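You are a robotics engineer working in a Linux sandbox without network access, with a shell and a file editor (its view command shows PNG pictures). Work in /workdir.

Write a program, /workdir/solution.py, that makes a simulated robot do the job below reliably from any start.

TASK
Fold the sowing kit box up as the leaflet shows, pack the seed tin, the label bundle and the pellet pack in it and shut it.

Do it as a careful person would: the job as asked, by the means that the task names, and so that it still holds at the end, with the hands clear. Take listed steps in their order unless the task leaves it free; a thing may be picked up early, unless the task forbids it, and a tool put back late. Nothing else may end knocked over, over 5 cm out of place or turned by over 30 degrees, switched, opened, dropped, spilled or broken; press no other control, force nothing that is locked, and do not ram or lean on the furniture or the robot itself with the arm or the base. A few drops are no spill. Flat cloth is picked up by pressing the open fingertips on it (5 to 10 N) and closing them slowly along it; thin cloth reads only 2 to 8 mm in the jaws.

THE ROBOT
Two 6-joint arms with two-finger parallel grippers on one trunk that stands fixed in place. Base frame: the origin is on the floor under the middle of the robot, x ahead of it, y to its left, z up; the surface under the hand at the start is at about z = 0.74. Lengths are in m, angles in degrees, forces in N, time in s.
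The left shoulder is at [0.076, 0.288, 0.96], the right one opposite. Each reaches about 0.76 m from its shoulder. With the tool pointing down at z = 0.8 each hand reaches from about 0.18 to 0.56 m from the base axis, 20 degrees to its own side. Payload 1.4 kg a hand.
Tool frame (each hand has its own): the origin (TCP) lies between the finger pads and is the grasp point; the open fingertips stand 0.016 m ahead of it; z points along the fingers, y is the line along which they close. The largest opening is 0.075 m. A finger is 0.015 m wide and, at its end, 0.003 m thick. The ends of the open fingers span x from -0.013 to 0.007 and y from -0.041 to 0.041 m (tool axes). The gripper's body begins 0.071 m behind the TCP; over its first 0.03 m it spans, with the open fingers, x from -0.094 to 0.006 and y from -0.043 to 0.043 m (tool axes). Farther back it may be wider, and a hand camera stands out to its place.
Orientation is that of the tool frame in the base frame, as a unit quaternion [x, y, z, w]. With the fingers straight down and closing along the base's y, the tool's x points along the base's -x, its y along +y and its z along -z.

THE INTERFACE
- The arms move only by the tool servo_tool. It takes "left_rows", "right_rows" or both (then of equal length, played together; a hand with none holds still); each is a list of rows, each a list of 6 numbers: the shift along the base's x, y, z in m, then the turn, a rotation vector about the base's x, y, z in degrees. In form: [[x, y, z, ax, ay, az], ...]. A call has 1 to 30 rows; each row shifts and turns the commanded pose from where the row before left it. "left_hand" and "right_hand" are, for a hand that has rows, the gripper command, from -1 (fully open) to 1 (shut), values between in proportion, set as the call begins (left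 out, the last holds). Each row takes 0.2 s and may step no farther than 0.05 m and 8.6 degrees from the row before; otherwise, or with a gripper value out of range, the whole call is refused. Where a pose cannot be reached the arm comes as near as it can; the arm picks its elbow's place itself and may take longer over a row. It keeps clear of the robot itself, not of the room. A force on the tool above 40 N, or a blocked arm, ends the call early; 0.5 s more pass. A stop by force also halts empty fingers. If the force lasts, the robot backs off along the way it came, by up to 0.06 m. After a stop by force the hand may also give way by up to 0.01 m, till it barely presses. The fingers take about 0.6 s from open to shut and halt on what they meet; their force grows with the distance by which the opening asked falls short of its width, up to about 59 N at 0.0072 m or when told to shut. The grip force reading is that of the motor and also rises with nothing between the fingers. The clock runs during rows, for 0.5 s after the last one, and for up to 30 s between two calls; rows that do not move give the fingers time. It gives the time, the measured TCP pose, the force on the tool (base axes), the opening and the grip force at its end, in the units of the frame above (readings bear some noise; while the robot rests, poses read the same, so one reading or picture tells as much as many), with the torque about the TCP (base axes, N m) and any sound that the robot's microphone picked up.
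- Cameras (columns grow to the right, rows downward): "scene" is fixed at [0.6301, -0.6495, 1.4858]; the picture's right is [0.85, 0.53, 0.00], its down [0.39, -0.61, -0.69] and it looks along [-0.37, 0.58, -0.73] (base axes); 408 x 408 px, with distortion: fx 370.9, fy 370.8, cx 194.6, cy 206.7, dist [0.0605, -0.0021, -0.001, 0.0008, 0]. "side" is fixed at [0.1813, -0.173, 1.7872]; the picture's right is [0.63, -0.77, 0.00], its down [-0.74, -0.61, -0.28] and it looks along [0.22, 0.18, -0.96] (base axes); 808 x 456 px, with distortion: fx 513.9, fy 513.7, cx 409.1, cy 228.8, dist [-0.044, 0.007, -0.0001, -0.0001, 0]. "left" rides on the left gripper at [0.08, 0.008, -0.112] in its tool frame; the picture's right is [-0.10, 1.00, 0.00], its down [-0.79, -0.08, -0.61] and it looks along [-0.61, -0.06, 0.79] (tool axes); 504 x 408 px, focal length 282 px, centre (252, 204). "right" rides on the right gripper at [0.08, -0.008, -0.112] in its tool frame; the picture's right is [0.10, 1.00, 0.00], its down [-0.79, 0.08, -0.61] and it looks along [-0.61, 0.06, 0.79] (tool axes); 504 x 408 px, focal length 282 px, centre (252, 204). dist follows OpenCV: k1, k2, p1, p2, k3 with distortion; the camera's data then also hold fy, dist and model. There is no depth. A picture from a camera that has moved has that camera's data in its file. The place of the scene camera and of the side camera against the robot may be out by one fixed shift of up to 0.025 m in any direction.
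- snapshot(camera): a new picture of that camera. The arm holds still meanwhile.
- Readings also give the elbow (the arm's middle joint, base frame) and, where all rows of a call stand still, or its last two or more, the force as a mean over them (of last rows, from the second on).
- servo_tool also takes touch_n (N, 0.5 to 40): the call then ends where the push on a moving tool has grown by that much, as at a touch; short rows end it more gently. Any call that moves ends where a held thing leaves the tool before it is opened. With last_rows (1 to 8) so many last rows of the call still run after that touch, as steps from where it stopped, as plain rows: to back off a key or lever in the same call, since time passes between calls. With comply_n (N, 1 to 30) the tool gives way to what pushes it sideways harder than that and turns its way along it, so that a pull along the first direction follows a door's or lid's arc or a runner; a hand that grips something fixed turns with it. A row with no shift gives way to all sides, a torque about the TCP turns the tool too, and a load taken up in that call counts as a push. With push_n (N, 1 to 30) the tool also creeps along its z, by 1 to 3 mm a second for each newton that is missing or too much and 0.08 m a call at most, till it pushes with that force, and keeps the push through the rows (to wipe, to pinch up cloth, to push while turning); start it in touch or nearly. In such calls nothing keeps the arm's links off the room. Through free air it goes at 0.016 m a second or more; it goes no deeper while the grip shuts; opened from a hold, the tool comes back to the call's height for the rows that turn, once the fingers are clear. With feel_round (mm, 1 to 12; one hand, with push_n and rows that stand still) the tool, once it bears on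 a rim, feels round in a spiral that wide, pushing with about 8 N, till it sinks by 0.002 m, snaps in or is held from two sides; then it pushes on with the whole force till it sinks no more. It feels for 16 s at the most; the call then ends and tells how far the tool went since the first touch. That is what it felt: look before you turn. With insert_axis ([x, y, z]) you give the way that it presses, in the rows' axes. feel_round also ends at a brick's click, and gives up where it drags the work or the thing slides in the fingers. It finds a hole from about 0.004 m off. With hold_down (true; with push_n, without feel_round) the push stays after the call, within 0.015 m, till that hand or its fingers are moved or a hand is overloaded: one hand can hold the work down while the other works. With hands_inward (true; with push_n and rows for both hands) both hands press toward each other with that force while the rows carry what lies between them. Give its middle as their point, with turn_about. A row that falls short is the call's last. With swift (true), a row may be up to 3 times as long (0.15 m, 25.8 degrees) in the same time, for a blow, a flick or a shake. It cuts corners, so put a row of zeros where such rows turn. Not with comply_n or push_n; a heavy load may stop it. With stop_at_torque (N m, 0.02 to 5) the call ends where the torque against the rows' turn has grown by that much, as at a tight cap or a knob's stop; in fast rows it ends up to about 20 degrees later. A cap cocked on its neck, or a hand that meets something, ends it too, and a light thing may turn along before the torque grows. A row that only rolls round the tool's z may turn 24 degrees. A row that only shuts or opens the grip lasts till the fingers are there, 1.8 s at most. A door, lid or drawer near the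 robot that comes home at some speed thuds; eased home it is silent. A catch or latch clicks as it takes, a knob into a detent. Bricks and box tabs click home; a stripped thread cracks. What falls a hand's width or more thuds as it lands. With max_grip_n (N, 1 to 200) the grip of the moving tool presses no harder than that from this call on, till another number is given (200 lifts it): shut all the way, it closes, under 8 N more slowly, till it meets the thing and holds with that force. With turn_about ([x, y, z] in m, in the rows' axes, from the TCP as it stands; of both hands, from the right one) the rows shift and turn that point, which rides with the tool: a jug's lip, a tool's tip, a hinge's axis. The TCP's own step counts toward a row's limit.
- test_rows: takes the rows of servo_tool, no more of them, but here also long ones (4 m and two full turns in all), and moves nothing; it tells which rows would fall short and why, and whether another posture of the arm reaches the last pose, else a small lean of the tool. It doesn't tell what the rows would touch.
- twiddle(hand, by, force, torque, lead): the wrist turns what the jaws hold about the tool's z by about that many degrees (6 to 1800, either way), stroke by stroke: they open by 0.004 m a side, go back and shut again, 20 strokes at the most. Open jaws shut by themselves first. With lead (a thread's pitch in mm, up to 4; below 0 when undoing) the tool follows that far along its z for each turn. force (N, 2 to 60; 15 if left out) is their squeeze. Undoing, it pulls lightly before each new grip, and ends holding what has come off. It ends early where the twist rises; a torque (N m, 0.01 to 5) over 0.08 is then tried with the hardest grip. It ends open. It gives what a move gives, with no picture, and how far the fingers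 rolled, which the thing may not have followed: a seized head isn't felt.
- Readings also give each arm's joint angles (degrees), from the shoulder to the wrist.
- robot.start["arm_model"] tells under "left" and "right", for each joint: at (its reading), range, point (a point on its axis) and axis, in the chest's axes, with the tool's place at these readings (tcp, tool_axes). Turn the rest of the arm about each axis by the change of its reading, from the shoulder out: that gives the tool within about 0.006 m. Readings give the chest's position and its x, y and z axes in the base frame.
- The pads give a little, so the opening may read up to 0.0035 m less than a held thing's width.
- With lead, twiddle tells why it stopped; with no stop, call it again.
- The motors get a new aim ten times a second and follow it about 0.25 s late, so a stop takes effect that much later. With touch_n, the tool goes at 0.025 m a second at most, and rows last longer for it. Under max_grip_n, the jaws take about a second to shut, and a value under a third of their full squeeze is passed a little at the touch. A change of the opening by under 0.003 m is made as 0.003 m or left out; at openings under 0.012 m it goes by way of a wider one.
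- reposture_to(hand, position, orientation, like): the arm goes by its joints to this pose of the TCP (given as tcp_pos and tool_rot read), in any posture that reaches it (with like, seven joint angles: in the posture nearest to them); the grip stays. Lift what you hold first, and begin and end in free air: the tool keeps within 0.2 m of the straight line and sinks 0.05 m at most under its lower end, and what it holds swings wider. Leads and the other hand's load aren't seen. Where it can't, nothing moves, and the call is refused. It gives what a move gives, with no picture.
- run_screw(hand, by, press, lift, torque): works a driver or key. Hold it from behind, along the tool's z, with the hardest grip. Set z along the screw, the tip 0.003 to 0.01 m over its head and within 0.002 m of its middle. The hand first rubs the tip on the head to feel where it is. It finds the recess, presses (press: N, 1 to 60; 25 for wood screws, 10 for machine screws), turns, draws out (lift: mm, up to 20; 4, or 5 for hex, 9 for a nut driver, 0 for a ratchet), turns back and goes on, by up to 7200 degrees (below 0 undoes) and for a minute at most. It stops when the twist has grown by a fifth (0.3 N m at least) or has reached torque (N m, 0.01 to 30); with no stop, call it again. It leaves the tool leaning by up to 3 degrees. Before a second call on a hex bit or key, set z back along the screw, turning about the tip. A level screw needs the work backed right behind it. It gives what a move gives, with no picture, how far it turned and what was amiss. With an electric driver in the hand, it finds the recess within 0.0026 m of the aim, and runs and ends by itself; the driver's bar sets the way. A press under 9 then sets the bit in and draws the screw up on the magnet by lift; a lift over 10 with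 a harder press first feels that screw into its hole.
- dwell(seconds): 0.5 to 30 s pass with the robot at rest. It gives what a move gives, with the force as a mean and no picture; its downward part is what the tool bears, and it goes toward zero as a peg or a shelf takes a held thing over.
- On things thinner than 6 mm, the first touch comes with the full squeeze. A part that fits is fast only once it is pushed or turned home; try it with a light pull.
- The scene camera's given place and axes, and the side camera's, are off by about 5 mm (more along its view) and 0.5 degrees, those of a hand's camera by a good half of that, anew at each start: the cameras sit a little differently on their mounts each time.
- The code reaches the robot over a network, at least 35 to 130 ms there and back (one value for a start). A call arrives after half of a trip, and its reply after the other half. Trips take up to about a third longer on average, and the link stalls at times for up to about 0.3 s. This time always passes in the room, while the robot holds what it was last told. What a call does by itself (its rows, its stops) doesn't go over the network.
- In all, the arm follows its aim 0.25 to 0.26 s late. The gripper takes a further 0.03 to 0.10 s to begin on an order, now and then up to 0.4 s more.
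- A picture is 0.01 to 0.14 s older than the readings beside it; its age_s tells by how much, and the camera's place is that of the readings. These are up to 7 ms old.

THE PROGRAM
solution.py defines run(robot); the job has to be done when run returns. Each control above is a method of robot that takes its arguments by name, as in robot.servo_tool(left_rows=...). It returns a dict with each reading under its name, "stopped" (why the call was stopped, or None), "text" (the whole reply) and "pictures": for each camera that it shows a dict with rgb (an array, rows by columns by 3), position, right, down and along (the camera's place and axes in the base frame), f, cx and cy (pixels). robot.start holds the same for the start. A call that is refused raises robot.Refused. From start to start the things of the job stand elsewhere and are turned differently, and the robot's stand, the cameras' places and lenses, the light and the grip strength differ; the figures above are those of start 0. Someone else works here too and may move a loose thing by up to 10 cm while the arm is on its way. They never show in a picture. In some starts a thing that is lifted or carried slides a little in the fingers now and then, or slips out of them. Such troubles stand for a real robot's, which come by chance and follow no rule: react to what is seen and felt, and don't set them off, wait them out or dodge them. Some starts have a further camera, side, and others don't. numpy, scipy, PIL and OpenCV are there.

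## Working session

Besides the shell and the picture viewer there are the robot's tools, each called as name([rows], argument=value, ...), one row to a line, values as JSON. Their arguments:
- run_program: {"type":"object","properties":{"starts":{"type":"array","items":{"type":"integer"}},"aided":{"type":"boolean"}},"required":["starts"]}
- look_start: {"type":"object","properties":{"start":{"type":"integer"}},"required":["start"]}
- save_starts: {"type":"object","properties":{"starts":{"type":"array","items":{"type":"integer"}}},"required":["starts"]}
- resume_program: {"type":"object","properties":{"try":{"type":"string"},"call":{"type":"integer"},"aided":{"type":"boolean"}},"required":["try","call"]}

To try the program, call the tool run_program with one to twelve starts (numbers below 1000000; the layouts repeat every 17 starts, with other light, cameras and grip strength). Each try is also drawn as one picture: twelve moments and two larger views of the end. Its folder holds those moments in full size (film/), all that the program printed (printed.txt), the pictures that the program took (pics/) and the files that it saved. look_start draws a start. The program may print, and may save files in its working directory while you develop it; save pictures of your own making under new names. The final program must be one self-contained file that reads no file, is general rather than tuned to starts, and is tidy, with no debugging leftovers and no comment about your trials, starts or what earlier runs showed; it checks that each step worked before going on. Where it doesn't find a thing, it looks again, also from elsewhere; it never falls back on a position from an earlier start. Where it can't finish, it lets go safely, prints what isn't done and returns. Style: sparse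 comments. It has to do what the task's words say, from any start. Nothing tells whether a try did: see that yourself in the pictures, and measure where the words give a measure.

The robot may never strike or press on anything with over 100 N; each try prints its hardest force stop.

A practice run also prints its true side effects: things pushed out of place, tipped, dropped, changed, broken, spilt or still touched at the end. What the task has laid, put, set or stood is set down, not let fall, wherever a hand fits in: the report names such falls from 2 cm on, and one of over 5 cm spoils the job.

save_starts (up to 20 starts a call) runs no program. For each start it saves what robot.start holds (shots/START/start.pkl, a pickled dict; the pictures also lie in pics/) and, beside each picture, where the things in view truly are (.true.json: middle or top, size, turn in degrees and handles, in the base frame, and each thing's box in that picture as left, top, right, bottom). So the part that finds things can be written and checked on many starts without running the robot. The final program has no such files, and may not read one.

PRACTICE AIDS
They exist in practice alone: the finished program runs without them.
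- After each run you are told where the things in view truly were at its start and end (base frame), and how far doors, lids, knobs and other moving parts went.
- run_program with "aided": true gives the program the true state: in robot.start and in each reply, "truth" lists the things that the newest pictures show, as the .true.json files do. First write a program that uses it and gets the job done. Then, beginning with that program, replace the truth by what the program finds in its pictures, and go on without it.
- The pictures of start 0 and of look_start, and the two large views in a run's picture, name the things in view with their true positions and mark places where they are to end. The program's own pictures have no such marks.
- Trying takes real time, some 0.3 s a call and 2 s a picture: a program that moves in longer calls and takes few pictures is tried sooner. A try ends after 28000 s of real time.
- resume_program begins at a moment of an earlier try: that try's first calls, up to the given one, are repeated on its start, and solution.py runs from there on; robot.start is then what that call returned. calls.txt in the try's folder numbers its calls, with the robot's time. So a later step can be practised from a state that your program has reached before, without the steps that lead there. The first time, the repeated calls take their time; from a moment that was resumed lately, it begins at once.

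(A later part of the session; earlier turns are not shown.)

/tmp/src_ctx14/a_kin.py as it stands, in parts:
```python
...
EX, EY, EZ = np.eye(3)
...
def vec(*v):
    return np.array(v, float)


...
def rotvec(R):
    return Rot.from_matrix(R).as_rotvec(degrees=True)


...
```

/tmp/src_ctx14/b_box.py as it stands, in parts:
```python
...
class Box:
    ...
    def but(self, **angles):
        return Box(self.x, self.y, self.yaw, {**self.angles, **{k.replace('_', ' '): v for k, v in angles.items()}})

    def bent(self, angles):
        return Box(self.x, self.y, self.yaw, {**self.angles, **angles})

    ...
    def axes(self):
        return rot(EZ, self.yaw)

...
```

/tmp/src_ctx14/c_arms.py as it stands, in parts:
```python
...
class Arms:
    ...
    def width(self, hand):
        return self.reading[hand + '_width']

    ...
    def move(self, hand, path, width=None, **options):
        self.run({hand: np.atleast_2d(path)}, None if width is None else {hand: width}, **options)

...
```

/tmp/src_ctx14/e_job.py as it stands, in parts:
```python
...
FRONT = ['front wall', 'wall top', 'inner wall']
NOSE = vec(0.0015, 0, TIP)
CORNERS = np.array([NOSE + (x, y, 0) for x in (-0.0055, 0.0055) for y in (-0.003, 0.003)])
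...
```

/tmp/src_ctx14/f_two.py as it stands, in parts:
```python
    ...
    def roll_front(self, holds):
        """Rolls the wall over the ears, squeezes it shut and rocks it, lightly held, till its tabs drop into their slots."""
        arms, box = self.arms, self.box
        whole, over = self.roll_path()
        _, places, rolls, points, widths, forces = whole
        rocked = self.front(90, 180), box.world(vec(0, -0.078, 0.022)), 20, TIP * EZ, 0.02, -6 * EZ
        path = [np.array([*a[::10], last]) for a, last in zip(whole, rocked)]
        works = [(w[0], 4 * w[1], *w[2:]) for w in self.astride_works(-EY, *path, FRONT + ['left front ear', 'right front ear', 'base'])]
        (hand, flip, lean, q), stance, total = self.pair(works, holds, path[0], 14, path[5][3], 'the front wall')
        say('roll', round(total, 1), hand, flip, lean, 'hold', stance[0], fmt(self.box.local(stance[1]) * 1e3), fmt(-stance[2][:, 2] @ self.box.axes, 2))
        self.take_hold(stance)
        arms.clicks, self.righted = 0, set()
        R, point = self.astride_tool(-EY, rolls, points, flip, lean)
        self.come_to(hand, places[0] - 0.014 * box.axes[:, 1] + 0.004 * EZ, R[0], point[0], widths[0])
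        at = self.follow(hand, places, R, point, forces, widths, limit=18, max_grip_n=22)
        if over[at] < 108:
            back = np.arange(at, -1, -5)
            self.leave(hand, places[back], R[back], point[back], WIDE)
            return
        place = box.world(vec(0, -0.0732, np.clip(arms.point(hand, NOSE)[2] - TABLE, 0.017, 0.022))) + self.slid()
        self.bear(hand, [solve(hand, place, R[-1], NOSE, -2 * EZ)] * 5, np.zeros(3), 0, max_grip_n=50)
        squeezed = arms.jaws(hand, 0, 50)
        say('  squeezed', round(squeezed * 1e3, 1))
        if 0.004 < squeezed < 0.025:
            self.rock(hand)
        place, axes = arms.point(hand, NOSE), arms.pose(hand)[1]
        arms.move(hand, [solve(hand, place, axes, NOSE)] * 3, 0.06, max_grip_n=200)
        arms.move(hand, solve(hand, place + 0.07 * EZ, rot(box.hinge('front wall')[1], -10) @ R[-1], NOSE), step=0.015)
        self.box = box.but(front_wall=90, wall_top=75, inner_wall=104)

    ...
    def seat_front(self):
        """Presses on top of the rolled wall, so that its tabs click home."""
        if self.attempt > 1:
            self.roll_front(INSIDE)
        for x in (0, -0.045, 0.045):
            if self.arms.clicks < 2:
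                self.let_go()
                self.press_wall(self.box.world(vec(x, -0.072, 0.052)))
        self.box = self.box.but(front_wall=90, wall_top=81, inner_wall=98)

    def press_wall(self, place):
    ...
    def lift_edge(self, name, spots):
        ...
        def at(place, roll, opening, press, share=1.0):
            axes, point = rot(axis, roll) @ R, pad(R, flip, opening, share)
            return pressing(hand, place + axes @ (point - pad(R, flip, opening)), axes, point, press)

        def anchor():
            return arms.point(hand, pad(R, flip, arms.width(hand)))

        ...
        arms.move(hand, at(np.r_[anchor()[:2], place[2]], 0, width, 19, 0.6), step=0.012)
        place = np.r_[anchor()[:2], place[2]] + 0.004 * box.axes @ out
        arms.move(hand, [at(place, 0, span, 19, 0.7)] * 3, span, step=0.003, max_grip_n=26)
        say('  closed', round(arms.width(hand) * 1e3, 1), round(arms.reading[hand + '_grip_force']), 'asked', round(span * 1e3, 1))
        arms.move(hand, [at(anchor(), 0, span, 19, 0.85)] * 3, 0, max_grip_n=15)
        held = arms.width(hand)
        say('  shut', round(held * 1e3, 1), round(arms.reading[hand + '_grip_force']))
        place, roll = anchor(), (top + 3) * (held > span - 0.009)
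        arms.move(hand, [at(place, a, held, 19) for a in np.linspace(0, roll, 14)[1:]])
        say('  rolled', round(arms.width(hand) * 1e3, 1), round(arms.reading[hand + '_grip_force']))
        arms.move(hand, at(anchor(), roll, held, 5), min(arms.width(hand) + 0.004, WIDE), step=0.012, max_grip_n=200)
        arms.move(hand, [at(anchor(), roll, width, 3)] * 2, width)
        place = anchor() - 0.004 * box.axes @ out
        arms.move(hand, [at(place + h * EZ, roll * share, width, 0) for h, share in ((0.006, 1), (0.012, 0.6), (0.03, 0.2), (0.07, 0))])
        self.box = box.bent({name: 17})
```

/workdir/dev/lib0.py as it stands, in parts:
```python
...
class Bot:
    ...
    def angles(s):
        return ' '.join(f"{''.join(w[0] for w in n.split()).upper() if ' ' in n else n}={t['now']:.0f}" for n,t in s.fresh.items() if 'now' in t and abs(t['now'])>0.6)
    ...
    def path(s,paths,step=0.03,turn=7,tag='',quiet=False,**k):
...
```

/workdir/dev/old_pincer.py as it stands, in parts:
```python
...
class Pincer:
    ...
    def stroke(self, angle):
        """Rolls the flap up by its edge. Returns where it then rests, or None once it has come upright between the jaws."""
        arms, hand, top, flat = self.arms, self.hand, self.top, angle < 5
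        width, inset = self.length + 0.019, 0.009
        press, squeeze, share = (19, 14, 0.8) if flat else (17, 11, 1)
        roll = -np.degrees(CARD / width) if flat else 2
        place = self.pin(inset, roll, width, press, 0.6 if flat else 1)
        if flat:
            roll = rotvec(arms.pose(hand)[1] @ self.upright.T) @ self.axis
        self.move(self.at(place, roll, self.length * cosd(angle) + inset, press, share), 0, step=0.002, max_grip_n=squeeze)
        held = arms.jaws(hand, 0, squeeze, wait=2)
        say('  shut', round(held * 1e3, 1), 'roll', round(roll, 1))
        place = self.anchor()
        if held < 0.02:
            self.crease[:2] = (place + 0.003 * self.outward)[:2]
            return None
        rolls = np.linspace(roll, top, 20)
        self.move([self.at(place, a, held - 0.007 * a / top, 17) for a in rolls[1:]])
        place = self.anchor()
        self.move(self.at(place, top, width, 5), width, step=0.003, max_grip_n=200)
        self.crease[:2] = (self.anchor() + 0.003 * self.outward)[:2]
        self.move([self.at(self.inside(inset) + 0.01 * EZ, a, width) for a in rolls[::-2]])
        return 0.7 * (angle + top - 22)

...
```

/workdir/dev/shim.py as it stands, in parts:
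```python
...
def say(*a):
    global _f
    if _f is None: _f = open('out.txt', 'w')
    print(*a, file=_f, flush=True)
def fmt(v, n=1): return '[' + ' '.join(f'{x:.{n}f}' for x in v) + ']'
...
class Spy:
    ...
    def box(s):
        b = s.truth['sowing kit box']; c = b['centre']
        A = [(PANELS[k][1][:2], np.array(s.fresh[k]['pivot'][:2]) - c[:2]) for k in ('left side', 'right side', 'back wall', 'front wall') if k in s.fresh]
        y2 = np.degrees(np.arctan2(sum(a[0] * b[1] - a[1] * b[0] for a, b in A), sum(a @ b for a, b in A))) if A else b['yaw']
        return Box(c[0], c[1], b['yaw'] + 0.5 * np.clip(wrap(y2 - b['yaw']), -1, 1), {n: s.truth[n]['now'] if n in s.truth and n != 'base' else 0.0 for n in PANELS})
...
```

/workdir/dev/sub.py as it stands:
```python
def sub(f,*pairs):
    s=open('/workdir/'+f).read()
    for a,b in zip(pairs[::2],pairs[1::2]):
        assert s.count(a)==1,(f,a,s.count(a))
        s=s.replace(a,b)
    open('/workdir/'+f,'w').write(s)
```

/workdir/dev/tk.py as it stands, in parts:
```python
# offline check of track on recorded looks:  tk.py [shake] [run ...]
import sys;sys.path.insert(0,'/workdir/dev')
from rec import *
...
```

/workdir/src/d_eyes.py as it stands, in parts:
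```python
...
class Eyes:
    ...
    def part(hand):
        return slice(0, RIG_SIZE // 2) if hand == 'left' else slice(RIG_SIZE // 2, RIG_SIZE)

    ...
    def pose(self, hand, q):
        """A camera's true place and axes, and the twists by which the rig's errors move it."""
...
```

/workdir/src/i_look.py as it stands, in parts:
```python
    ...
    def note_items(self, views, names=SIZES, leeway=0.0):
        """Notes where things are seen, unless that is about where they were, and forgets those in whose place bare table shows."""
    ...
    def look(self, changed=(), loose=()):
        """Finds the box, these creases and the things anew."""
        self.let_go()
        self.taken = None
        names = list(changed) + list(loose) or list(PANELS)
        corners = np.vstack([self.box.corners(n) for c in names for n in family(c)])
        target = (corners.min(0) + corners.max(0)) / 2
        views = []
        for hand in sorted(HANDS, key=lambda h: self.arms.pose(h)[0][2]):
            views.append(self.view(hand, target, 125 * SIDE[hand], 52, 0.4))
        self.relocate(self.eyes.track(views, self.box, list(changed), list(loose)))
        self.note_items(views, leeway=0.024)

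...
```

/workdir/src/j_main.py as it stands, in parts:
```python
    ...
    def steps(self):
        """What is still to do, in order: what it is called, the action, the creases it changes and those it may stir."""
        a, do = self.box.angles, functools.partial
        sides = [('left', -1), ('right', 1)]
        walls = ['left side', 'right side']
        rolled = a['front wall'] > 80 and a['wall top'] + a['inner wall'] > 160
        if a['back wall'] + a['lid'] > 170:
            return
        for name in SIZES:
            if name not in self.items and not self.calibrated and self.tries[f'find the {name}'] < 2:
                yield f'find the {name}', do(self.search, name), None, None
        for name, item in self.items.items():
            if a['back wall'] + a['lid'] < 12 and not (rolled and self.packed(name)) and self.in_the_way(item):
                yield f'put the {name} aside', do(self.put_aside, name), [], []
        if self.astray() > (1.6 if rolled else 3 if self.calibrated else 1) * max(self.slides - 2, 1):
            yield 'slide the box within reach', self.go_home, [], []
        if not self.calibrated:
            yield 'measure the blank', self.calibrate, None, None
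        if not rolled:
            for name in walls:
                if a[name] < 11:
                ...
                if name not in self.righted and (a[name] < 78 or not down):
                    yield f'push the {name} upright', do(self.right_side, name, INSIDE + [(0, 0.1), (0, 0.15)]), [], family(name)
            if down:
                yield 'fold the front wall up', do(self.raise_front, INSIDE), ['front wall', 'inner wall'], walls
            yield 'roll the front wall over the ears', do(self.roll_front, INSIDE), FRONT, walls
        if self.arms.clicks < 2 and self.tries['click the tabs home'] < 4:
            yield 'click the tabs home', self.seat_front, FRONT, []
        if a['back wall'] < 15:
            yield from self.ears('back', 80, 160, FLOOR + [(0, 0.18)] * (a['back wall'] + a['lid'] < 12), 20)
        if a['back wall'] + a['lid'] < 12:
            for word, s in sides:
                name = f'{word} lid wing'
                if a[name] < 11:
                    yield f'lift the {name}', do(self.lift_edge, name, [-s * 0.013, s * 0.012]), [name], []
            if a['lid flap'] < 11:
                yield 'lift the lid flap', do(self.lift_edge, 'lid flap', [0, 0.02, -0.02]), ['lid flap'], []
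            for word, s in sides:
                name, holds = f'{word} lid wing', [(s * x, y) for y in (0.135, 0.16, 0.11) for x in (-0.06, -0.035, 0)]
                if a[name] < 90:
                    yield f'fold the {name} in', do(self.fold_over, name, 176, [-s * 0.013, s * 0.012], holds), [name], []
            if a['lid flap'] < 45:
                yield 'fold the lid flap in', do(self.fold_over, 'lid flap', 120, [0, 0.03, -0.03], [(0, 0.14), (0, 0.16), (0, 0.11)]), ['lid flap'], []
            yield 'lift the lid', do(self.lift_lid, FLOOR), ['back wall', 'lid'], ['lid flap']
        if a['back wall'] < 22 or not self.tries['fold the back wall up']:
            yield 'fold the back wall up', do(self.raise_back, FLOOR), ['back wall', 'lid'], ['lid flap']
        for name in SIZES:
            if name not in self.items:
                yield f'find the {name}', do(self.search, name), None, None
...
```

```bash
cd /workdir; W=150 ./ss 081_start9 | grep -A200 "STEP turn the right back ear" | cut -c1-175 | grep -v "^ *contact" | head -48
```

```text
STEP turn the right back ear in 1
right back ear left 135.0 15.0 30.0 0.0 hold right [0.0 -100.0 3.0] [-0.18 -0.18 0.97]
LOOK #427 t818 cpu1.5 box 389 -47 3.2 err 2.3 -0.6 -0.0 IW=20 LS=89 LFE=81 LBE=94 RS=76(+2) RFE=78 RBE=90(+2) bundle[11 -1]1 t pack[3 -7]0
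STEP push the right side upright 1
right side right 225.0 15.0 0.0 0.0 hold left [-0.0 100.0 3.0] [0.00 0.26 0.97]
LOOK #450 t855 cpu1.4 box 382 -50 0.2 err 1.5 -0.6 0.0 IW=19 LS=89 LFE=81 LBE=94 RS=91 RFE=78 RBE=90 bundle[11 -1]1 t pack[3 -7]0
STEP fold the front wall up 1
front right -1 0 hold left [-0.0 55.0 3.0] [-0.47 0.47 0.74]
LOOK #478 t900 cpu3.4 box 381 -50 0.5 err -0.1 0.2 0.3 FW=47(-2) WT=1(+3) IW=21 LS=86(-3) LFE=84(-2) LBE=94 RS=83(+2) RFE=80(-2) RBE=90 bundle[11 -1]1
STEP push the left side upright 1
left side right 0.0 0.0 90.0 0.0 hold left [0.0 150.0 3.0] [0.00 0.50 0.87]
LOOK #499 t937 cpu1.7 box 382 -50 0.7 err 1.5 -0.2 -0.1 FW=47 WT=1(+3) IW=21 LS=92 LFE=88 LBE=94 RS=83?(+2) RFE=80(-2) RBE=90 bundle[11 -1]1 t pack[3 
STEP push the right side upright 2
right side right 90.0 0.0 300.0 0.0 hold left [0.0 100.0 3.0] [0.00 0.50 0.87]
LOOK #515 t972 cpu2.0 box 382 -50 0.1 err 1.6 1.3 -0.0 FW=46(-3) WT=1(+3) IW=21 LS=92 LFE=88 LBE=94 RS=90 RFE=87(-2) RBE=90 bundle[11 -1]1 t pack[3 -7
STEP roll the front wall over the ears 1
roll 10.4 right -1 0 hold left [-0.0 55.0 3.0] [-0.47 0.47 0.74]
  squeezed 8.2
LOOK #558 t1036 cpu4.4 box 382 -53 0.1 err 0.3 0.2 0.1 FW=52 WT=32(+13) IW=77(-12) LS=92 LFE=89 LBE=94 RS=89 RFE=87(-2) RBE=90 bundle[11 -1]1 t pack[3
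STEP push the left side upright 2
left side right 90.0 0.0 90.0 0.0 hold left [0.0 150.0 3.0] [0.00 0.50 0.87]
LOOK #582 t1077 cpu1.7 box 384 -53 0.5 err 1.1 0.1 0.2 FW=52 WT=32(+13) IW=77(-12) LS=92 LFE=89(+5) LBE=94 RS=89? RFE=87(-2) RBE=90 bundle[11 -1]1 t p
STEP push the right side upright 3
right side right 315.0 0.0 300.0 0.0 hold left [-0.0 150.0 3.0] [-0.18 0.18 0.97]
LOOK #606 t1118 cpu1.5 box 379 -54 -1.2 err 1.4 0.6 -0.1 FW=52 WT=32(+13) IW=77(-12) LS=92 LFE=89(+5) LBE=94 RS=92 RFE=88(+8) RBE=90 bundle[11 -1]1 t 
STEP roll the front wall over the ears 2
roll -2.4 right -1 10 hold left [-0.0 40.0 3.0] [-0.48 0.46 0.74]
  squeezed 8.3
LOOK #645 t1179 cpu3.8 box 380 -55 -0.6 err 0.9 0.4 0.1 FW=52 WT=33(+15) IW=77(-14) LS=92 LFE=89(+5) LBE=93 RS=89(+2) RFE=87(+10) RBE=90 bundle[11 -1]
STEP push the left side upright 3
left side right 135.0 0.0 90.0 0.0 hold left [-0.0 150.0 3.0] [0.00 0.50 0.87]
LOOK #670 t1220 cpu1.7 box 381 -55 -0.4 err 1.3 0.4 -0.1 FW=52 WT=33(+15) IW=77(-14) LS=92 LFE=89 LBE=93 RS=89?(+2) RFE=87(+10) RBE=90 bundle[11 -1]1 
STEP push the right side upright 4
right side right 270.0 15.0 0.0 0.0 hold left [-0.0 100.0 3.0] [-0.18 0.18 0.97]
LOOK #694 t1260 cpu1.7 box 378 -56 -1.7 err 1.1 0.3 -0.0 FW=52 WT=33(+15) IW=77(-14) LS=92 LFE=89 LBE=93 RS=92 RFE=88(+8) RBE=90 bundle[11 -1]1 t pack
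STEP roll the front wall over the ears 3
roll -6.7 right -1 10 hold left [-0.0 40.0 3.0] [-0.49 0.46 0.74]
  squeezed 8.3
LOOK #733 t1320 cpu4.1 box 380 -57 -1.4 err 0.5 -0.3 -0.2 FW=52 WT=33(+15) IW=77(-15) LS=92 LFE=89 LBE=93 RS=89(+2) RFE=87(+10) RBE=90 bundle[11 -1]1 
STEP push the left side upright 4
left side right 270.0 0.0 150.0 0.0 hold left [-0.0 150.0 3.0] [-0.00 -0.00 1.00]
LOOK #754 t1364 cpu1.7 box 382 -58 -1.5 err 2.6 -1.1 -0.2 FW=52 WT=33(+15) IW=77(-15) LS=92 LFE=89(+2) LBE=93 RS=89(+2) RFE=87(+10) RBE=90 bundle[11 -
STOPPED
```

```bash
cd /workdir; W=165 ./seg 081_start9 522 553 | grep -v "^      err" | cut -c1-150; echo; W=165 ./seg 081_start4 440 480 | grep -A22 "^roll" | grep -v "^      err" | head -0; for s in 1 2 3 4 5 6 9 11 12; do echo "-- $s"; grep -B2 -A4 "^roll" runs/081_start$s/out.txt | grep -E "^(LOOK|roll)" | head -2 | sed 's/cpu[0-9.]* //; s/bundle.*//' | cut -c1-150;  grep -m1 -A14 "squeezed" runs/081_start$s/out.txt | grep -E "squeezed|click" | cut -c1-110; done
```

```text
#522 R[-2 -164 58] w56 f[0 3 -6] FW=26 WT=8 IW=41 RFE=84
#523 R[-2 -165 50] w56 f[2 4 -5] FW=17 WT=11 IW=50 RFE=81
#524 L[2 60 2] w0 f[0 -2 -12] R[-2 -149 51] w56 f[0 2 -4] FW=16 WT=12 IW=72 RFE=80 box 382 -53 0.1 | err 0 2 [2 0 -7] ff [0 0.5 0.0] felt [0 2.5 -2.8]
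#525 L[2 59 2] w0 f[1 -4 -14] R[-2 -135 53] w56 f[1 2 -3] FW=23 WT=11 IW=80 RS=88 | err 6 8 [2 -4 -3] slid [0 -1 0] ff [0 0.9 0.0] felt [-0.3 1.1 -2.3
#526 L[2 59 2] w0 f[1 -2 -12] R[-2 -124 55] w56 f[1 2 -2] FW=31 IW=84 RS=87 | err 12 14 [2 -4 0] slid [0 -1 0] ff [0 1.2 0.0] felt [-0.3 -0.4 -1.1]
#527 L[2 60 2] w0 f[1 -1 -12] R[-2 -113 59] w56 f[3 1 -2] FW=41 WT=10 IW=83 RS=86 RFE=82 | err 18 19 [2 -3 0] ff [0 1.6 0.0] felt [0.1 -0.9 -0.7]
#528 L[1 60 2] w0 f[1 -2 -14] R[-1 -104 57] w56 f[1 0 -3] FW=47 IW=86 RS=85 | err 22 22 [1 0 3] ff [0 1.8 -1.3] felt [0.1 -0.9 -1.1]
#529 L[1 60 2] w0 f[1 -3 -13] R[-1 -94 57] w56 f[2 1 -2] FW=56 LFE=89 RS=84 RFE=84 | err 25 26 [1 -3 2] ff [0 2.9 -2.3] felt [0.2 -0.6 -1.0]
#530 L[1 60 2] w0 f[0 -1 -12] R[-1 -82 54] w56 f[2 1 -3] FW=65 IW=87 RFE=85 | err 29 33 [1 -4 2] ff [0 4.3 -3.7] felt [0.6 -0.6 -1.1]
#531 L[1 60 1] w0 f[1 -2 -14] R[-1 -79 41] w56 f[2 1 -4] FW=67 IW=103 RS=85 RFE=86 | err 40 43 [1 2 8] ff [0 4 -7.5] felt [0.6 -0.5 -2.5]
#532 L[1 60 1] w0 f[1 -2 -14] R[-1 -67 38] w46 f[1 1 -2] FW=75 IW=107 RS=87 RFE=88 | err 47 48 [0 3 2] ff [0 3.4 -6.5] felt [0.6 -0.7 -1.8]
#533 L[1 60 1] w0 f[0 -4 -13] R[-1 -62 35] w36 f[0 1 -3] FW=84 WT=9 IW=115 LFE=90 RS=88 RFE=89 | err 52 51 [0 3 -2] ff [0 3 -5.6] felt [0.8 0.9 -2.4]
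#534 L[1 60 2] w0 f[1 -3 -13] R[0 -61 31] w33 f[1 2 -3] FW=89 IW=121 RFE=90 | err 55 54 [-1 1 -3] ff [0 2.8 -5.0] felt [0.7 1.6 -3.2]
#535 L[1 60 2] w0 f[-1 -3 -12] R[2 -61 25] w30 f[1 2 -4] FW=90 IW=131 | err 58 57 [-2 1 -2] ff [0 2.6 -4.5] felt [0.6 2 -3.7]
#536 L[1 60 2] w0 f[0 -4 -13] R[2 -61 21] w29 f[1 2 -4] WT=8 IW=136 | err 60 59 [-3 0 -2] ff [0 2.5 -4.1] felt [0.4 2.1 -4.1]
#537 L[1 59 2] w0 f[-1 -2 -12] R[2 -61 20] w29 f[0 0 -4] WT=9 | err 60 59 [-3 -1 -1] slid [0 -1 0] ff [0 2.5 -4.1] felt [0.3 2.2 -4.5]
#538 L[1 59 2] w0 f[0 -2 -12] R[2 -61 20] w29 f[-1 1 -5] | err 60 60 [-3 -1 -1] slid [0 -1 0] ff [0 2.5 -4.1] felt [0 2.1 -4.5]
#539 L[2 60 2] w0 f[1 -3 -13] R[2 -72 19] w8 f[-3 0 -1] FW=91 WT=54 IW=124 RS=89
#540 R[1 -72 19] w8 f[-1 1 0] WT=56 IW=123
#541 R[1 -72 19] w8 f[-2 2 0] WT=57
  squeezed 8.2
#542 R[2 -72 19] w8 f[-1 2 0] WT=58 IW=122 box 382 -53 0.0
#543 R[2 -72 19] w8 f[-2 2 -1]
#544 L[1 60 2] w0 f[1 -3 -15] R[2 -73 21] w9 f[2 5 -3] WT=59 IW=121 BW=1 box 382 -53 0.0 tilt1
#545 L[2 60 2] w0 f[1 -1 -13] R[2 -73 22] w11 f[0 5 -7] IW=120 BW=2 box 382 -53 0.1 tilt1
#546 L[2 60 2] w0 f[0 -2 -11] R[2 -74 21] w13 f[-2 5 -8] WT=60 BW=1
#547 L[2 60 2] w0 f[2 -5 -16] R[1 -75 23] w16 f[-2 5 -8] BW=2 box 382 -53 0.1 tilt2
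#548 L[2 60 2] w0 f[1 -2 -11] R[1 -76 22] w18 f[-1 4 -9]  box 382 -53 0.1 tilt1
#549 L[2 60 2] w0 f[1 -3 -14] R[1 -76 23] w21 f[-1 6 -8]  box 382 -53 0.1 tilt2
#550 R[0 -77 26] w21 f[-4 2 -6] BW=3 box 382 -53 0.1 tilt3
#551 R[1 -77 25] w24 f[0 2 0] FW=90 WT=51 IW=123 BW=0 box 382 -53 0.0
#552 R[-3 -76 25] w60 f[-1 0 0] FW=69 WT=32 IW=77 LFE=89 RFE=88
#553 R[-2 -73 94] w60 f[0 0 0] FW=52 RFE=87

-- 1
LOOK #536 t996 box 387 -46 1.8 err 1.2 -2.7 -0.1 FW=48 WT=1(+3) IW=21 LS=92(-5) LFE=88 LBE=95 RS=92 RFE=88 RBE=85
roll 9.1 right -1 0 hold left [-0.0 55.0 3.0] [-0.46 0.49 0.74]
  squeezed 12.5
#569 L[-0 49 4] w0 f[-0 -1 -12] R[3 -76 20] w12 f[1 4 -6] FW=91 WT=80 IW=101 box 386 -42 2.1 heard: click, cli
-- 2
LOOK #509 t951 box 380 -40 -1.4 err 1.3 -0.6 -0.2 FW=48 WT=1(+3) IW=20 LS=92(-3) LFE=88 LBE=96 RS=92 RFE=88 RBE=99 
roll 12.2 right -1 0 hold left [0.0 55.0 3.0] [-0.48 0.46 0.74]
  squeezed 8.5
#543 L[1 61 3] w0 f[1 -1 -13] R[-1 -74 26] w12 f[2 4 -7] WT=80 IW=101 box 383 -41 -0.8 tilt2 heard: click, cli
-- 3
LOOK #512 t976 box 368 -42 -4.8 err 0.5 -1.5 0.1 FW=45 WT=1(+3) IW=21 LS=92(-2) LFE=88 LBE=97(-2) RS=92(+2) RFE=88 RBE=98 
roll 12.2 right -1 0 hold left [-0.0 55.0 3.0] [-0.06 0.67 0.74]
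  squeezed 14.7
#548 L[-3 55 3] w0 f[1 -1 -16] R[1 -75 20] w15 f[2 5 -7] FW=91 WT=80 IW=100 BW=1 box 368 -40 -5.0 heard: click
-- 4
LOOK #463 t871 box 374 -44 0.0 err 0.8 -1.2 0.0 FW=47 WT=1(+3) IW=21(-2) LS=92(+2) LFE=88(-2) LBE=93 RS=92 RFE=88 RBE=88
roll 0.9 right -1 0 hold left [-0.0 40.0 3.0] [-0.47 0.47 0.74]
  squeezed 8.5
#497 L[-6 41 5] w0 f[-0 -1 -11] R[2 -72 24] w12 f[0 5 -7] FW=91 WT=80 IW=101 box 374 -42 1.0 tilt2 heard: clic
-- 5
LOOK #511 t983 box 388 -43 2.4 err 0.2 -2.1 0.3 FW=47 WT=1(+3) IW=20 LS=92(-5) LFE=88 LBE=94 RS=90 RFE=87 RBE=84
roll 8.7 right -1 0 hold left [-0.0 55.0 3.0] [-0.45 0.49 0.74]
  squeezed 8.5
#544 L[2 59 4] w0 f[-0 -1 -13] R[3 -74 26] w11 f[1 4 -7] WT=80 IW=101 BW=3 box 387 -40 2.8 tilt3 heard: click,
-- 6
LOOK #438 t798 box 365 -54 -0.8 err -1.6 -2.4 0.2 FW=47 WT=1(+3) IW=21 LS=92 LFE=88(+2) LBE=98 RS=92 RFE=88 RBE=100 MISSING seed tin
roll 12.3 right -1 0 hold left [-0.0 55.0 3.0] [-0.48 0.47 0.74]
  squeezed 8.6
#470 L[-0 61 2] w0 f[1 -2 -15] R[-3 -74 21] w12 f[0 6 -8] FW=91 WT=80 IW=100 BW=2 box 368 -54 -0.2 tilt2 heard
-- 9
LOOK #515 t972 box 382 -50 0.1 err 1.6 1.3 -0.0 FW=46(-3) WT=1(+3) IW=21 LS=92 LFE=88 LBE=94 RS=90 RFE=87(-2) RBE=90 
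roll 10.4 right -1 0 hold left [-0.0 55.0 3.0] [-0.47 0.47 0.74]
  squeezed 8.2
-- 11
LOOK #479 t925 box 402 -53 -4.0 err 1.4 -2.1 0.1 FW=47 WT=1(+3) IW=21(-2) LS=92 LFE=88 LBE=87 RS=86(+2) RFE=84(+3) RBE=91(-2) 
roll 4.3 right -1 0 hold left [-0.0 40.0 3.0] [-0.51 0.44 0.74]
  squeezed 8.5
#513 L[-2 40 5] w0 f[-2 0 -9] R[2 -74 21] w12 f[2 4 -6] WT=80 IW=101 BW=1 box 402 -50 -3.8 tilt1 heard: click,
-- 12
LOOK #449 t840 box 375 -48 0.2 err -0.7 -1.1 0.0 FW=46 WT=1(+3) IW=21 LS=92 LFE=88 LBE=98 RS=92 RFE=88 RBE=102 
roll 12.3 right -1 0 hold left [0.0 55.0 3.0] [0.00 0.67 0.74]
  squeezed 8.6
#482 L[-5 53 5] w0 f[-1 -1 -14] R[1 -74 23] w12 f[1 4 -6] FW=91 WT=79 IW=101 box 376 -47 0.2 tilt2 heard: clic
```

```bash
cd /workdir; W=125 ./seg 081_start9 519 522; echo; W=115 ./seg 081_start2 513 536 | sed 's/L\[[^]]*\] w0 f\[[^]]*\] //' | cut -c1-75; for s in 5 11 12; do echo "-- $s"; grep -m1 -A16 "squeezed" runs/081_start$s/out.txt | grep -A8 click | grep -E "^#|LOOK" | sed 's/L\[[^]]*\] w0 f\[[^]]*\] //; s/cpu[0-9.]* //; s/bundle.*//' | cut -c1-140; done
```

```text
#519 L[3 57 4] w0 f[1 -2 -6]  box 382 -52 0.2
#520 L[1 60 2] w0 f[1 -3 -14]  box 382 -53 0.2
#521 R[-4 -160 110] w56 f[-1 0 0]
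#522 R[-2 -164 58] w56 f[0 3 -6] FW=26 WT=8 IW=41 RFE=84

#513 L[9 55 15] w0 f[-1 -1 0]
#514  box 381 -41 -1.2
#515 L[1 61 3] w0 f[1 -1 -12]
#516 R[4 -163 113] w55 f[-1 0 0]
#517 R[5 -162 54] w55 f[3 0 0]
#518 R[0 -162 51] w55 f[-1 0 1]
#519 R[2 -148 51] w55 f[0 1 0] FW=50 WT=2 IW=21 LFE=89 RFE=89 | err 0 1 [-3
#520 R[1 -138 51] w55 f[-1 1 0] FW=57 | err 6 7 [-3 -1 1] slid [0 -1 0] ff 
#521 R[-1 -129 57] w55 f[0 0 1] FW=65 | err 12 12 [0 0 0] slid [0 -1 0] ff 
#522 R[-1 -120 59] w55 f[-1 2 0] FW=73 | err 17 17 [0 0 1] slid [0 -1 0] ff
#523 R[-1 -111 60] w55 f[-1 1 0] FW=79 | err 21 20 [0 2 0] slid [0 -1 0] ff
#524 R[-1 -105 60] w55 f[1 1 -1] FW=85 LFE=90 RFE=90 | err 23 23 [0 0 0] sl
#525 R[-2 -94 57] w55 f[1 3 -2] FW=90 WT=6 IW=26 | err 27 27 [1 0 1] slid [
#526 R[-2 -89 54] w55 f[1 6 -5] FW=91 WT=14 IW=38 | err 32 31 [1 2 1] slid 
#527 R[-2 -85 48] w55 f[-1 5 -8] WT=30 IW=41 | err 39 39 [1 3 2] slid [0 -2
#528 R[-1 -73 42] w51 f[0 2 -4] WT=55 IW=38 | err 44 44 [0 0 1] slid [0 -2 
#529 R[-1 -59 39] w44 f[2 1 -4] FW=90 WT=62 | err 48 48 [1 -8 -1] slid [0 -
#530 R[-1 -60 37] w35 f[0 2 -4] WT=68 IW=46 | err 52 50 [0 -3 -4] slid [0 -
#531 R[-1 -60 35] w35 f[2 3 -6] WT=70 IW=48 | err 54 51 [0 -2 -6] slid [0 -
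#532 R[0 -60 27] w35 f[3 2 -5] WT=82 IW=49 | err 55 55 [-1 -3 1] slid [0 -1
#533 R[0 -62 21] w29 f[1 1 -4] WT=98 IW=47 | err 59 59 [-1 -1 -1] slid [0 -
#534 R[0 -63 20] w29 f[1 1 -4] | err 60 59 [-1 -1 -1] slid [0 -1 0] ff [0 2
#535 R[1 -63 20] w29 f[-1 0 -3] IW=48 | err 60 60 [-2 -1 -1] slid [0 -1 0] 
#536 R[0 -74 22] w8 f[1 0 -3] WT=70 IW=110 box 381 -40 -1.1
-- 5
#544 R[3 -74 26] w11 f[1 4 -7] WT=80 IW=101 BW=3 box 387 -40 2.8 tilt3 heard: click, click
#545 R[2 -74 30] w11 f[2 2 -5] BW=4 box 387 -40 2.8 tilt4
#546 R[4 -75 28] w16 f[1 0 -1] WT=79 IW=100 BW=0 box 387 -40 2.2
#547 R[3 -76 31] w60 f[0 0 0] 
#548 R[3 -73 101] w60 f[1 1 0]  box 387 -40 2.3
#549 LBE=82 box 384 -39 2.8
#550 
#552 R[-67 -123 244] w0 f[-1 -0 -0]  box 384 -39 2.7
LOOK #553 t1044 box 386 -38 2.8 err 1.5 1.1 0.1 FW=90 WT=79(-32) IW=100(+8) LS=92(-3) LFE=90 LBE=82(+11) RS=90(+2) RFE=90(-4) RBE=84
-- 11
#513 R[2 -74 21] w12 f[2 4 -6] WT=80 IW=101 BW=1 box 402 -50 -3.8 tilt1 heard: click, click
#514 R[2 -73 26] w12 f[-3 1 -3] BW=2 box 402 -50 -3.7 tilt2
#515 R[6 -75 25] w17 f[0 -0 0] IW=100 BW=0 box 402 -50 -3.9
#516 R[7 -76 26] w60 f[-0 -1 -1] 
#517 R[6 -77 94] w60 f[0 -0 1] 
#518  box 400 -48 -3.9
#519 
#521 R[-48 -135 242] w0 f[-1 -1 0]  box 400 -48 -3.8
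LOOK #522 t988 box 400 -47 -3.9 err 0.4 1.2 -0.1 FW=90 WT=80(-5) IW=100(-92) LS=92(+2) LFE=90 LBE=87 RS=90 RFE=90(-3) RBE=91(-2) 
-- 12
#482 R[1 -74 23] w12 f[1 4 -6] FW=91 WT=79 IW=101 box 376 -47 0.2 tilt2 heard: click, click
#483 R[-0 -74 25] w12 f[-1 3 -5] FW=90
#484 R[-1 -73 29] w17 f[1 1 -1] IW=100 BW=0 box 377 -47 0.3 right hand out of reach, approached as far as the arm can: row 1 (row 1: the arm
#485 R[-6 -72 28] w60 f[-0 -1 0] 
#486 R[-4 -70 99] w60 f[1 0 0] 
#487 WT=80
#488 
#490 R[-69 -127 241] w0 f[1 -1 -0]  box 377 -47 0.2
LOOK #491 t902 box 376 -46 0.5 err -0.6 1.3 0.2 FW=90(+2) WT=80(+5) IW=100(-102) LS=92(-3) LFE=90(-2) LBE=98 RS=92(+2) RFE=90 RBE=102 
```

```bash
cd /workdir; python - <<'E'
import sys;sys.path.insert(0,'/workdir/dev')
from sub import sub
sub('src/j_main.py',"FLOOR + [(0, 0.18)] * (a['back wall'] + a['lid'] < 12), 20)","FLOOR + [(0, 0.18)] * flat, 20)",
"        if a['back wall'] + a['lid'] > 170:","        flat = bool(a['back wall'] + a['lid'] < 12)\n        if a['back wall'] + a['lid'] > 170:",
"            if a['back wall'] + a['lid'] < 12 and not","            if flat and not",
"        if a['back wall'] + a['lid'] < 12:\n","        if flat:\n",
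"rolled = a['front wall'] > 80 and a['wall top'] + a['inner wall'] > 160","rolled = a['front wall'] > 80")
sub('src/i_look.py',"        self.note_items(views, leeway=0.024)","        if self.box.angles['front wall'] > 80:\n            self.box = self.box.bent(ROLLED)\n        self.note_items(views, leeway=0.024)")
sub('src/e_job.py',"NOSE = vec(0.0015","ROLLED = dict(zip(FRONT, (90, 80, 100)))\nNOSE = vec(0.0015")
sub('src/f_two.py',"self.box = box.but(front_wall=90, wall_top=75, inner_wall=104)","self.box = box.bent(ROLLED)",
"        self.box = self.box.but(front_wall=90, wall_top=81, inner_wall=98)\n","",
"places[0] - 0.014 * box.axes[:, 1] + 0.004 * EZ","places[0] - 0.027 * box.axes[:, 1] + 0.004 * EZ")
E
for s in 1 2 4 5 6 12; do grep -A1 -m1 "STEP fold the left lid wing" runs/081_start$s/out.txt | tail -1; done; n=$(grep -B1 -m1 "STEP fold the left lid wing" runs/081_start2/out.txt | grep -o '#[0-9]*' | tr -d '#'); W=215 ./seg 081_start2 $((n+5)) $((n+22)) | sed 's/ff \[[^]]*\]//'
```

```text
left lid wing left 1 -20 0.013 -10 hold right [0.0 110.0 3.0] [-0.19 -0.17 0.97]
left lid wing left 1 -10 0.013 -10 hold right [0.0 110.0 3.0] [0.01 -0.26 0.97]
left lid wing left 1 -20 0.013 -10 hold right [-0.0 135.0 3.0] [-0.01 -0.26 0.97]
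left lid wing left 1 -30 0.013 -10 hold right [-0.0 110.0 3.0] [-0.26 0.02 0.97]
left lid wing left 1 -10 0.013 -10 hold right [0.0 110.0 3.0] [-0.00 -0.26 0.97]
left lid wing left 1 -20 0.013 -10 hold right [-0.0 110.0 3.0] [-0.00 -0.26 0.97]
#610 R[1 111 1] w0 f[-1 -2 -20]
#611 L[-94 202 69] w50 f[0 0 0]
#612 L[-94 201 10] w50 f[0 0 0]
#613 L[-98 203 8] w50 f[0 0 1]
#614 L[-85 202 8] w51 f[5 1 -2] R[-2 112 1] w0 f[-2 1 -17] LLW=15 | err 0 4 [-7 2 1] slid [-3 1 0]  felt [4.9 0.6 1.0]
#615 L[-84 202 13] w51 f[2 0 1] R[-2 112 1] w0 f[-3 -1 -17] LLW=23 | err 9 7 [1 2 5] slid [-3 1 0]  felt [3.2 2.6 4.6]
#616 L[-85 201 21] w47 f[3 1 1] R[-3 111 1] w0 f[-2 -1 -16] L=1 LLW=34 box 385 -39 -1.8 | err 12 11 [2 1 1] slid [-2 0 0]  felt [2.9 3.1 5.5]
#617 L[-84 201 26] w40 f[4 1 2] R[-1 110 1] w0 f[-2 -2 -17] L=3 LLW=40 box 384 -39 -2.0 | err 16 14 [6 0 0] slid [-1 -1 0]  felt [3.3 3.2 5.6]
#618 L[-84 202 28] w35 f[5 1 1] R[-1 111 1] w0 f[-1 -2 -16] L=2 LLW=45 box 384 -40 -2.2 | err 19 16 [7 -1 0] slid [-1 -1 0]  felt [4.8 1.5 2.6]
#619 L[-83 203 28] w31 f[7 0 -1] R[-2 112 1] w0 f[-2 -1 -16] L=0 LLW=52 box 383 -40 -2.9 | err 21 18 [5 -1 1] slid [-2 0 0]  felt [5.7 0.6 1.2]
#620 L[-81 203 29] w28 f[8 0 -2] R[-3 112 1] w0 f[-3 -1 -16] LLW=57 | err 23 20 [5 -1 0] slid [-2 0 0]  felt [6.6 0.2 -0.2]
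#621 L[-65 203 34] w24 f[6 0 0] R[-3 112 1] w0 f[-3 1 -16] LLW=84 | err 25 33 [-10 0 -3] slid [-3 0 0]  felt [5.6 0.5 0.1]
#622 L[-52 203 31] w21 f[5 1 -1] R[-3 112 1] w0 f[-3 -1 -16] LLW=114 | err 39 43 [-6 0 1] slid [-2 0 0]  felt [4.2 1.9 1.1]
#623 L[-43 203 24] w20 f[4 2 -4] R[-2 112 1] w0 f[-3 -3 -16] LLW=138 | err 49 49 [-2 0 -1] slid [-1 0 0]  felt [3.6 1.2 -2.1]
#624 L[-38 203 16] w20 f[4 0 -4] R[-2 111 1] w0 f[0 -1 -17] LLW=158 | err 55 56 [-3 0 0] slid [-2 0 0]  felt [1.9 1.5 -2.3]
#625 L[-37 203 9] w20 f[1 1 -7] R[-1 112 1] w0 f[-1 -2 -17] LLW=172 | err 60 59 [-2 0 -1]  felt [0.6 1.3 -3.4]
#626 L[-70 200 85] w40 f[0 0 0] R[0 112 1] w0 f[1 0 -18] LLW=88
#627 R[-1 110 71] w0 f[-2 -2 0]
```

```bash
cd /workdir; for s in 3 6; do grep -A12 -E "STEP lift the (right|left) lid wing" runs/081_start$s/out.txt | grep -E "^lift|closed|shut|rolled" | paste -sd' ' | sed 's/lift /\nlift /g' | cut -c1-150;  W=400 ./ss 081_start$s | grep -A6 -E "STEP lift the (right|left) lid wing" | grep LOOK | sed -E 's/cpu[0-9.]* //; s/ (FW|WT|IW|LS|RS|LFE|RFE|LBE|RBE)=[^ ]*//g; s/ bundle.*//'; done; W=130 ./seg 081_start6 502 511
```

```text
lift left lid wing left -1 0 42 [-74.0 211.0 3.0]   closed 36.8 7 asked 35.7   shut 33.6 10 
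lift left lid wing left -1 7 42 [-74.0 211.0 3.0]   closed 38.4 12 asked 35.6 
lift right lid wing left 1 0 48 [74.0 211.0 3.0]   closed 38.4 14 asked 35.7 
lift right lid wing left 1 0 48 [74.0 211.0 3.0]   closed 38.4 11 asked 35.7 
lift right lid wing left 1 0 48 [74.0 211.0 3.0]   closed 38.1 12 asked 35.5
LOOK #588 t1098 box 382 -38 1.2 err 0.4 -1.7 0.4 LLW=0(+3)
LOOK #607 t1134 box 380 -35 2.0 err 0.8 -1.8 0.2 LLW=15
LOOK #625 t1170 box 385 -30 0.6 err 2.3 -0.7 -0.1 LLW=15
LOOK #644 t1207 box 389 -27 -0.3 err 2.1 -0.6 -0.1 LLW=15 RLW=7
LOOK #663 t1246 box 393 -24 -0.8 err 1.9 -0.2 0.2 LLW=15 RLW=23(-4)

lift left lid wing left -1 7 42 [-74.0 211.0 3.0]   closed 38.3 18 asked 35.7 
lift right lid wing left 1 0 48 [74.0 211.0 3.0]   closed 40.9 17 asked 35.7 
lift right lid wing left 1 0 48 [74.0 211.0 3.0]   closed 36.4 5 asked 35.7 
lift right lid wing left 1 7 48 [74.0 211.0 3.0]   closed 38.2 10 asked 35.7 
lift right lid wing left -1 0 48 [74.0 186.0 3.0]   closed 38.3 18 asked 35.7   shut 38.3 17
LOOK #497 t892 box 364 -52 0.2 err -0.6 -3.7 0.3 LLW=17(+3) MISSING seed tin
LOOK #515 t926 box 369 -47 -0.1 err 2.0 -1.4 0.2 LLW=17(+3) RLW=0(-2) MISSING seed tin
LOOK #534 t962 box 371 -45 -0.0 err 1.9 -0.6 0.2 LLW=17(+3) RLW=0(-2) MISSING seed tin
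LOOK #553 t998 box 372 -43 -0.3 err 2.0 -1.2 0.6 LLW=17(+3) MISSING seed tin
LOOK #570 t1037 box 373 -42 -0.4 err 1.7 -0.8 0.4 LLW=17(+3) RLW=22(-5) MISSING seed tin
#502 L[100 209 9] w55 f[2 -1 0]
#503 L[102 207 11] w55 f[2 -1 0]
#504 L[102 207 4] w55 f[2 -1 -3]
#505 L[101 209 2] w55 f[0 1 -22]
#506 L[95 209 3] w41 f[-1 0 -23] RLW=1
  closed 40.9 17 asked 35.7
#507 L[95 209 3] w41 f[0 1 -23]
  shut 40.9 16
#508 L[74 210 2] w0 f[-2 1 -8] RLW=0 box 367 -47 -0.1
  rolled 0.0 18
#509 L[78 210 6] w4 f[1 1 -4]  box 367 -47 -0.4
#510 L[93 211 27] w55 f[1 1 -6]  box 367 -47 -0.9
#511 L[98 213 69] w55 f[3 -1 0]  box 367 -46 -0.2
```

```bash
cd /workdir; f(){ ./seg $1 $2 $3 | grep -E "^#.* L\[|closed|shut|rolled" | cut -c1-62 | paste -sd' ' | sed 's/  */ /g'; echo; }; f 081_start6 523 528; f 081_start6 542 546; f 081_start6 560 564; f 081_start3 614 619; f 081_start3 633 638;  f 081_start3 576 582; for s in 1 2 4 5 12; do grep -E "^lift .* lid (wing|flap)" runs/081_start$s/out.txt | cut -c6- | paste -sd';'; done
```

```text
#523 L[104 209 4] w56 f[0 0 -4] #524 L[103 210 3] w56 f[1 1 -22] #525 L[98 210 2] w36 f[1 0 -22] box 367 -46 -0.1 closed 36.4 5 asked 35.7 #526 L[96 210 3] w29 f[3 1 -22] shut 29.3 10 #527 L[77 213 1] w0 f[-2 1 -9] box 369 -46 -0.7 rolled 0.0 45 #528 L[81 214 5] w4 f[0 1 -5] box 368 -46 -0.9

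#542 L[104 204 4] w55 f[1 -1 -3] #543 L[104 206 3] w55 f[-2 1 -23] #544 L[98 205 3] w38 f[-1 1 -22] RLW=2 closed 38.2 10 asked 35.7 #545 L[98 205 3] w38 f[0 0 -23] RLW=1 shut 37.8 12 #546 L[76 206 3] w0 f[-2 1 -7] RLW=2 box 370 -43 -0.9 rolled 0.0 0

#560 L[102 192 1] w55 f[3 0 -21] #561 L[97 193 1] w38 f[0 1 -20] box 371 -42 -1.0 closed 38.3 18 asked 35.7 #562 L[98 193 1] w38 f[0 2 -22] RLW=1 shut 38.3 17 #563 L[90 192 15] w36 f[0 0 -12] RLW=52 rolled 35.8 11 #564 L[93 191 18] w39 f[0 1 -5] RLW=22 box 371 -41 -1.0

#614 L[104 209 2] w55 f[-1 -1 -1] #615 L[104 210 -1] w55 f[-1 1 -21] #616 L[96 210 -1] w38 f[0 1 -21] RLW=1 box 380 -33 2.0 closed 38.4 14 asked 35.7 #617 L[96 210 -1] w38 f[1 0 -23] shut 38.4 14 #618 L[74 211 0] w0 f[5 1 -15] box 381 -32 1.0 rolled 0.0 8 #619 L[78 212 5] w4 f[2 1 -6] box 382 -31 1.0

#633 L[107 211 2] w56 f[1 -1 -2] #634 L[106 211 -1] w56 f[-2 1 -23] #635 L[97 210 -1] w38 f[0 1 -22] box 384 -29 0.9 closed 38.4 11 asked 35.7 #636 L[97 210 -1] w38 f[0 1 -24] RLW=2 shut 38.4 11 #637 L[78 212 4] w8 f[5 1 -17] RLW=7 box 385 -29 0.1 rolled 8.0 0 #638 L[83 211 8] w12 f[3 2 -5] box 385 -27 -0.2

#576 L[-104 210 7] w55 f[0 0 0] #577 L[-106 210 1] w55 f[0 0 -5] #578 L[-108 211 0] w55 f[-1 1 -26] #579 L[-102 211 -1] w37 f[2 2 -26] box 383 -38 0.9 closed 36.8 7 asked 35.7 #580 L[-103 212 -1] w34 f[1 1 -28] box 383 -38 1.0 shut 33.6 10 #581 L[-83 210 1] w0 f[-1 0 -22] box 383 -38 1.1 rolled 0.0 0 #582 L[-87 211 6] w4 f[-2 1 -6]

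left lid wing left -1 0 48 [-74.0 211.0 3.0];right lid wing left 1 0 48 [74.0 211.0 3.0]
left lid wing left -1 0 42 [-74.0 211.0 3.0];right lid wing left 1 0 48 [74.0 211.0 3.0]
left lid wing left -1 7 48 [-74.0 211.0 3.0];right lid wing left 1 0 48 [74.0 211.0 3.0]
left lid wing left -1 0 48 [-74.0 186.0 3.0];right lid wing left 1 0 48 [74.0 211.0 3.0]
left lid wing left -1 -7 42 [-74.0 211.0 3.0];right lid wing left 1 0 48 [74.0 211.0 3.0]
```

```bash
cd /workdir; for d in runs/077* runs/079* runs/081*; do grep -E "^lift |^  (closed|shut|rolled)" $d/out.txt | paste -sd' ' | sed 's/lift /\n/g' ; done | grep closed | sed -E 's/\[[^]]*\]//; s/ +/ /g' | awk '{n=NF; asked=$(n-6); printf "%s %s %s | d %.1f f%s  shut %.1f f%s  rolled %.1f\n", $1, $2, ($3=="wing"?$3:""), $(n-9)-asked, $(n-8), $(n-4)-asked, $(n-3), $(n-1)-asked}' | awk '{k=$1" "$2; ok=($NF>-12); n[k]++; s[k]+=ok; if(!ok || $(NF-3)<1) print} END{for(k in n) print k, s[k]"/"n[k]}'
```

```text
left side  | d 2.1 f0  shut -0.1 f16  rolled -0.1
inner wall  | d 0.5 f5  shut 0.1 f15  rolled -0.2
left lid wing | d 1.3 f7  shut -0.9 f12  rolled -1.3
right lid wing | d 1.7 f14  shut 1.3 f13  rolled -25.0
right side  | d 1.8 f10  shut 1.8 f10  rolled -15.7
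right side  | d 2.6 f14  shut 2.6 f14  rolled -34.2
left side  | d 1.8 f8  shut 0.9 f11  rolled -21.1
inner wall  | d 2.1 f4  shut 0.1 f14  rolled 0.0
left side  | d 2.4 f3  shut -0.6 f13  rolled -0.6
inner wall  | d 1.3 f7  shut 0.4 f13  rolled -0.2
right lid wing | d 0.6 f3  shut 0.3 f15  rolled -35.7
right lid wing | d 1.8 f15  shut 1.5 f14  rolled -35.7
left side  | d 1.3 f10  shut 0.7 f16  rolled 0.1
right side  | d 1.6 f8  shut 0.6 f12  rolled -0.9
left side  | d 0.7 f3  shut -0.1 f13  rolled -0.1
left side  | d 0.1 f2  shut -0.6 f10  rolled -1.0
right side  | d 1.8 f10  shut 1.8 f10  rolled -29.9
right side  | d 1.6 f12  shut 0.4 f18  rolled -0.6
inner wall  | d 1.9 f12  shut 0.9 f10  rolled -0.3
lid flap  | d 0.3 f5  shut -0.4 f12  rolled -1.0
left side  | d 1.1 f7  shut 0.5 f12  rolled -0.2
left lid wing | d 1.1 f7  shut -2.1 f10  rolled -35.7
left lid wing | d 2.8 f12  shut 0.2 f13  rolled -0.1
right lid wing | d 2.7 f14  shut 2.7 f14  rolled -35.7
right lid wing | d 2.7 f11  shut 2.7 f11  rolled -27.7
lid flap  | d 1.5 f10  shut 0.7 f11  rolled -1.1
inner wall  | d 2.1 f4  shut 0.3 f16  rolled 0.1
right lid wing | d 5.2 f17  shut 5.2 f16  rolled -35.7
right lid wing | d 0.7 f5  shut -6.4 f10  rolled -35.7
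right lid wing | d 2.5 f10  shut 2.1 f12  rolled -35.7
left side  | d 0.6 f5  shut -0.3 f11  rolled -0.5
right side  | d 1.6 f9  shut 0.9 f12  rolled -0.6
left lid 11/12
lid flap 11/11
right side 14/17
inner wall 13/13
right lid 10/18
left side 13/14
```

```bash
cd /workdir; python - <<'E'
import sys;sys.path.insert(0,'/workdir/dev')
from sub import sub
sub('src/f_two.py',"""        arms.move(hand, [at(place, a, held, 19) for a in np.linspace(0, roll, 14)[1:]])
""","""        for part in np.split(np.linspace(0, roll, 15)[1:], 7):
            arms.move(hand, [at(place, a, held, 19) for a in part])
            say('   roll', round(part[-1]), round(arms.width(hand) * 1e3, 1), round(arms.reading[hand + '_grip_force']), 'anchor', fmt((anchor() - place) * 1e3), 'axes', fmt(rotvec(arms.pose(hand)[1] @ R.T) @ box.axes))
""")
sub('src/j_main.py',"176, [-s * 0.013, s * 0.012], holds), [name], []","176, [-s * 0.013, s * 0.012], holds, 12), [name], []")
E
./mk 'OPT.update(trust=False, limit=2, until="flap")' - 081_start6:497 081_start3:607 081_start9:515
```

```text
(no output)
```

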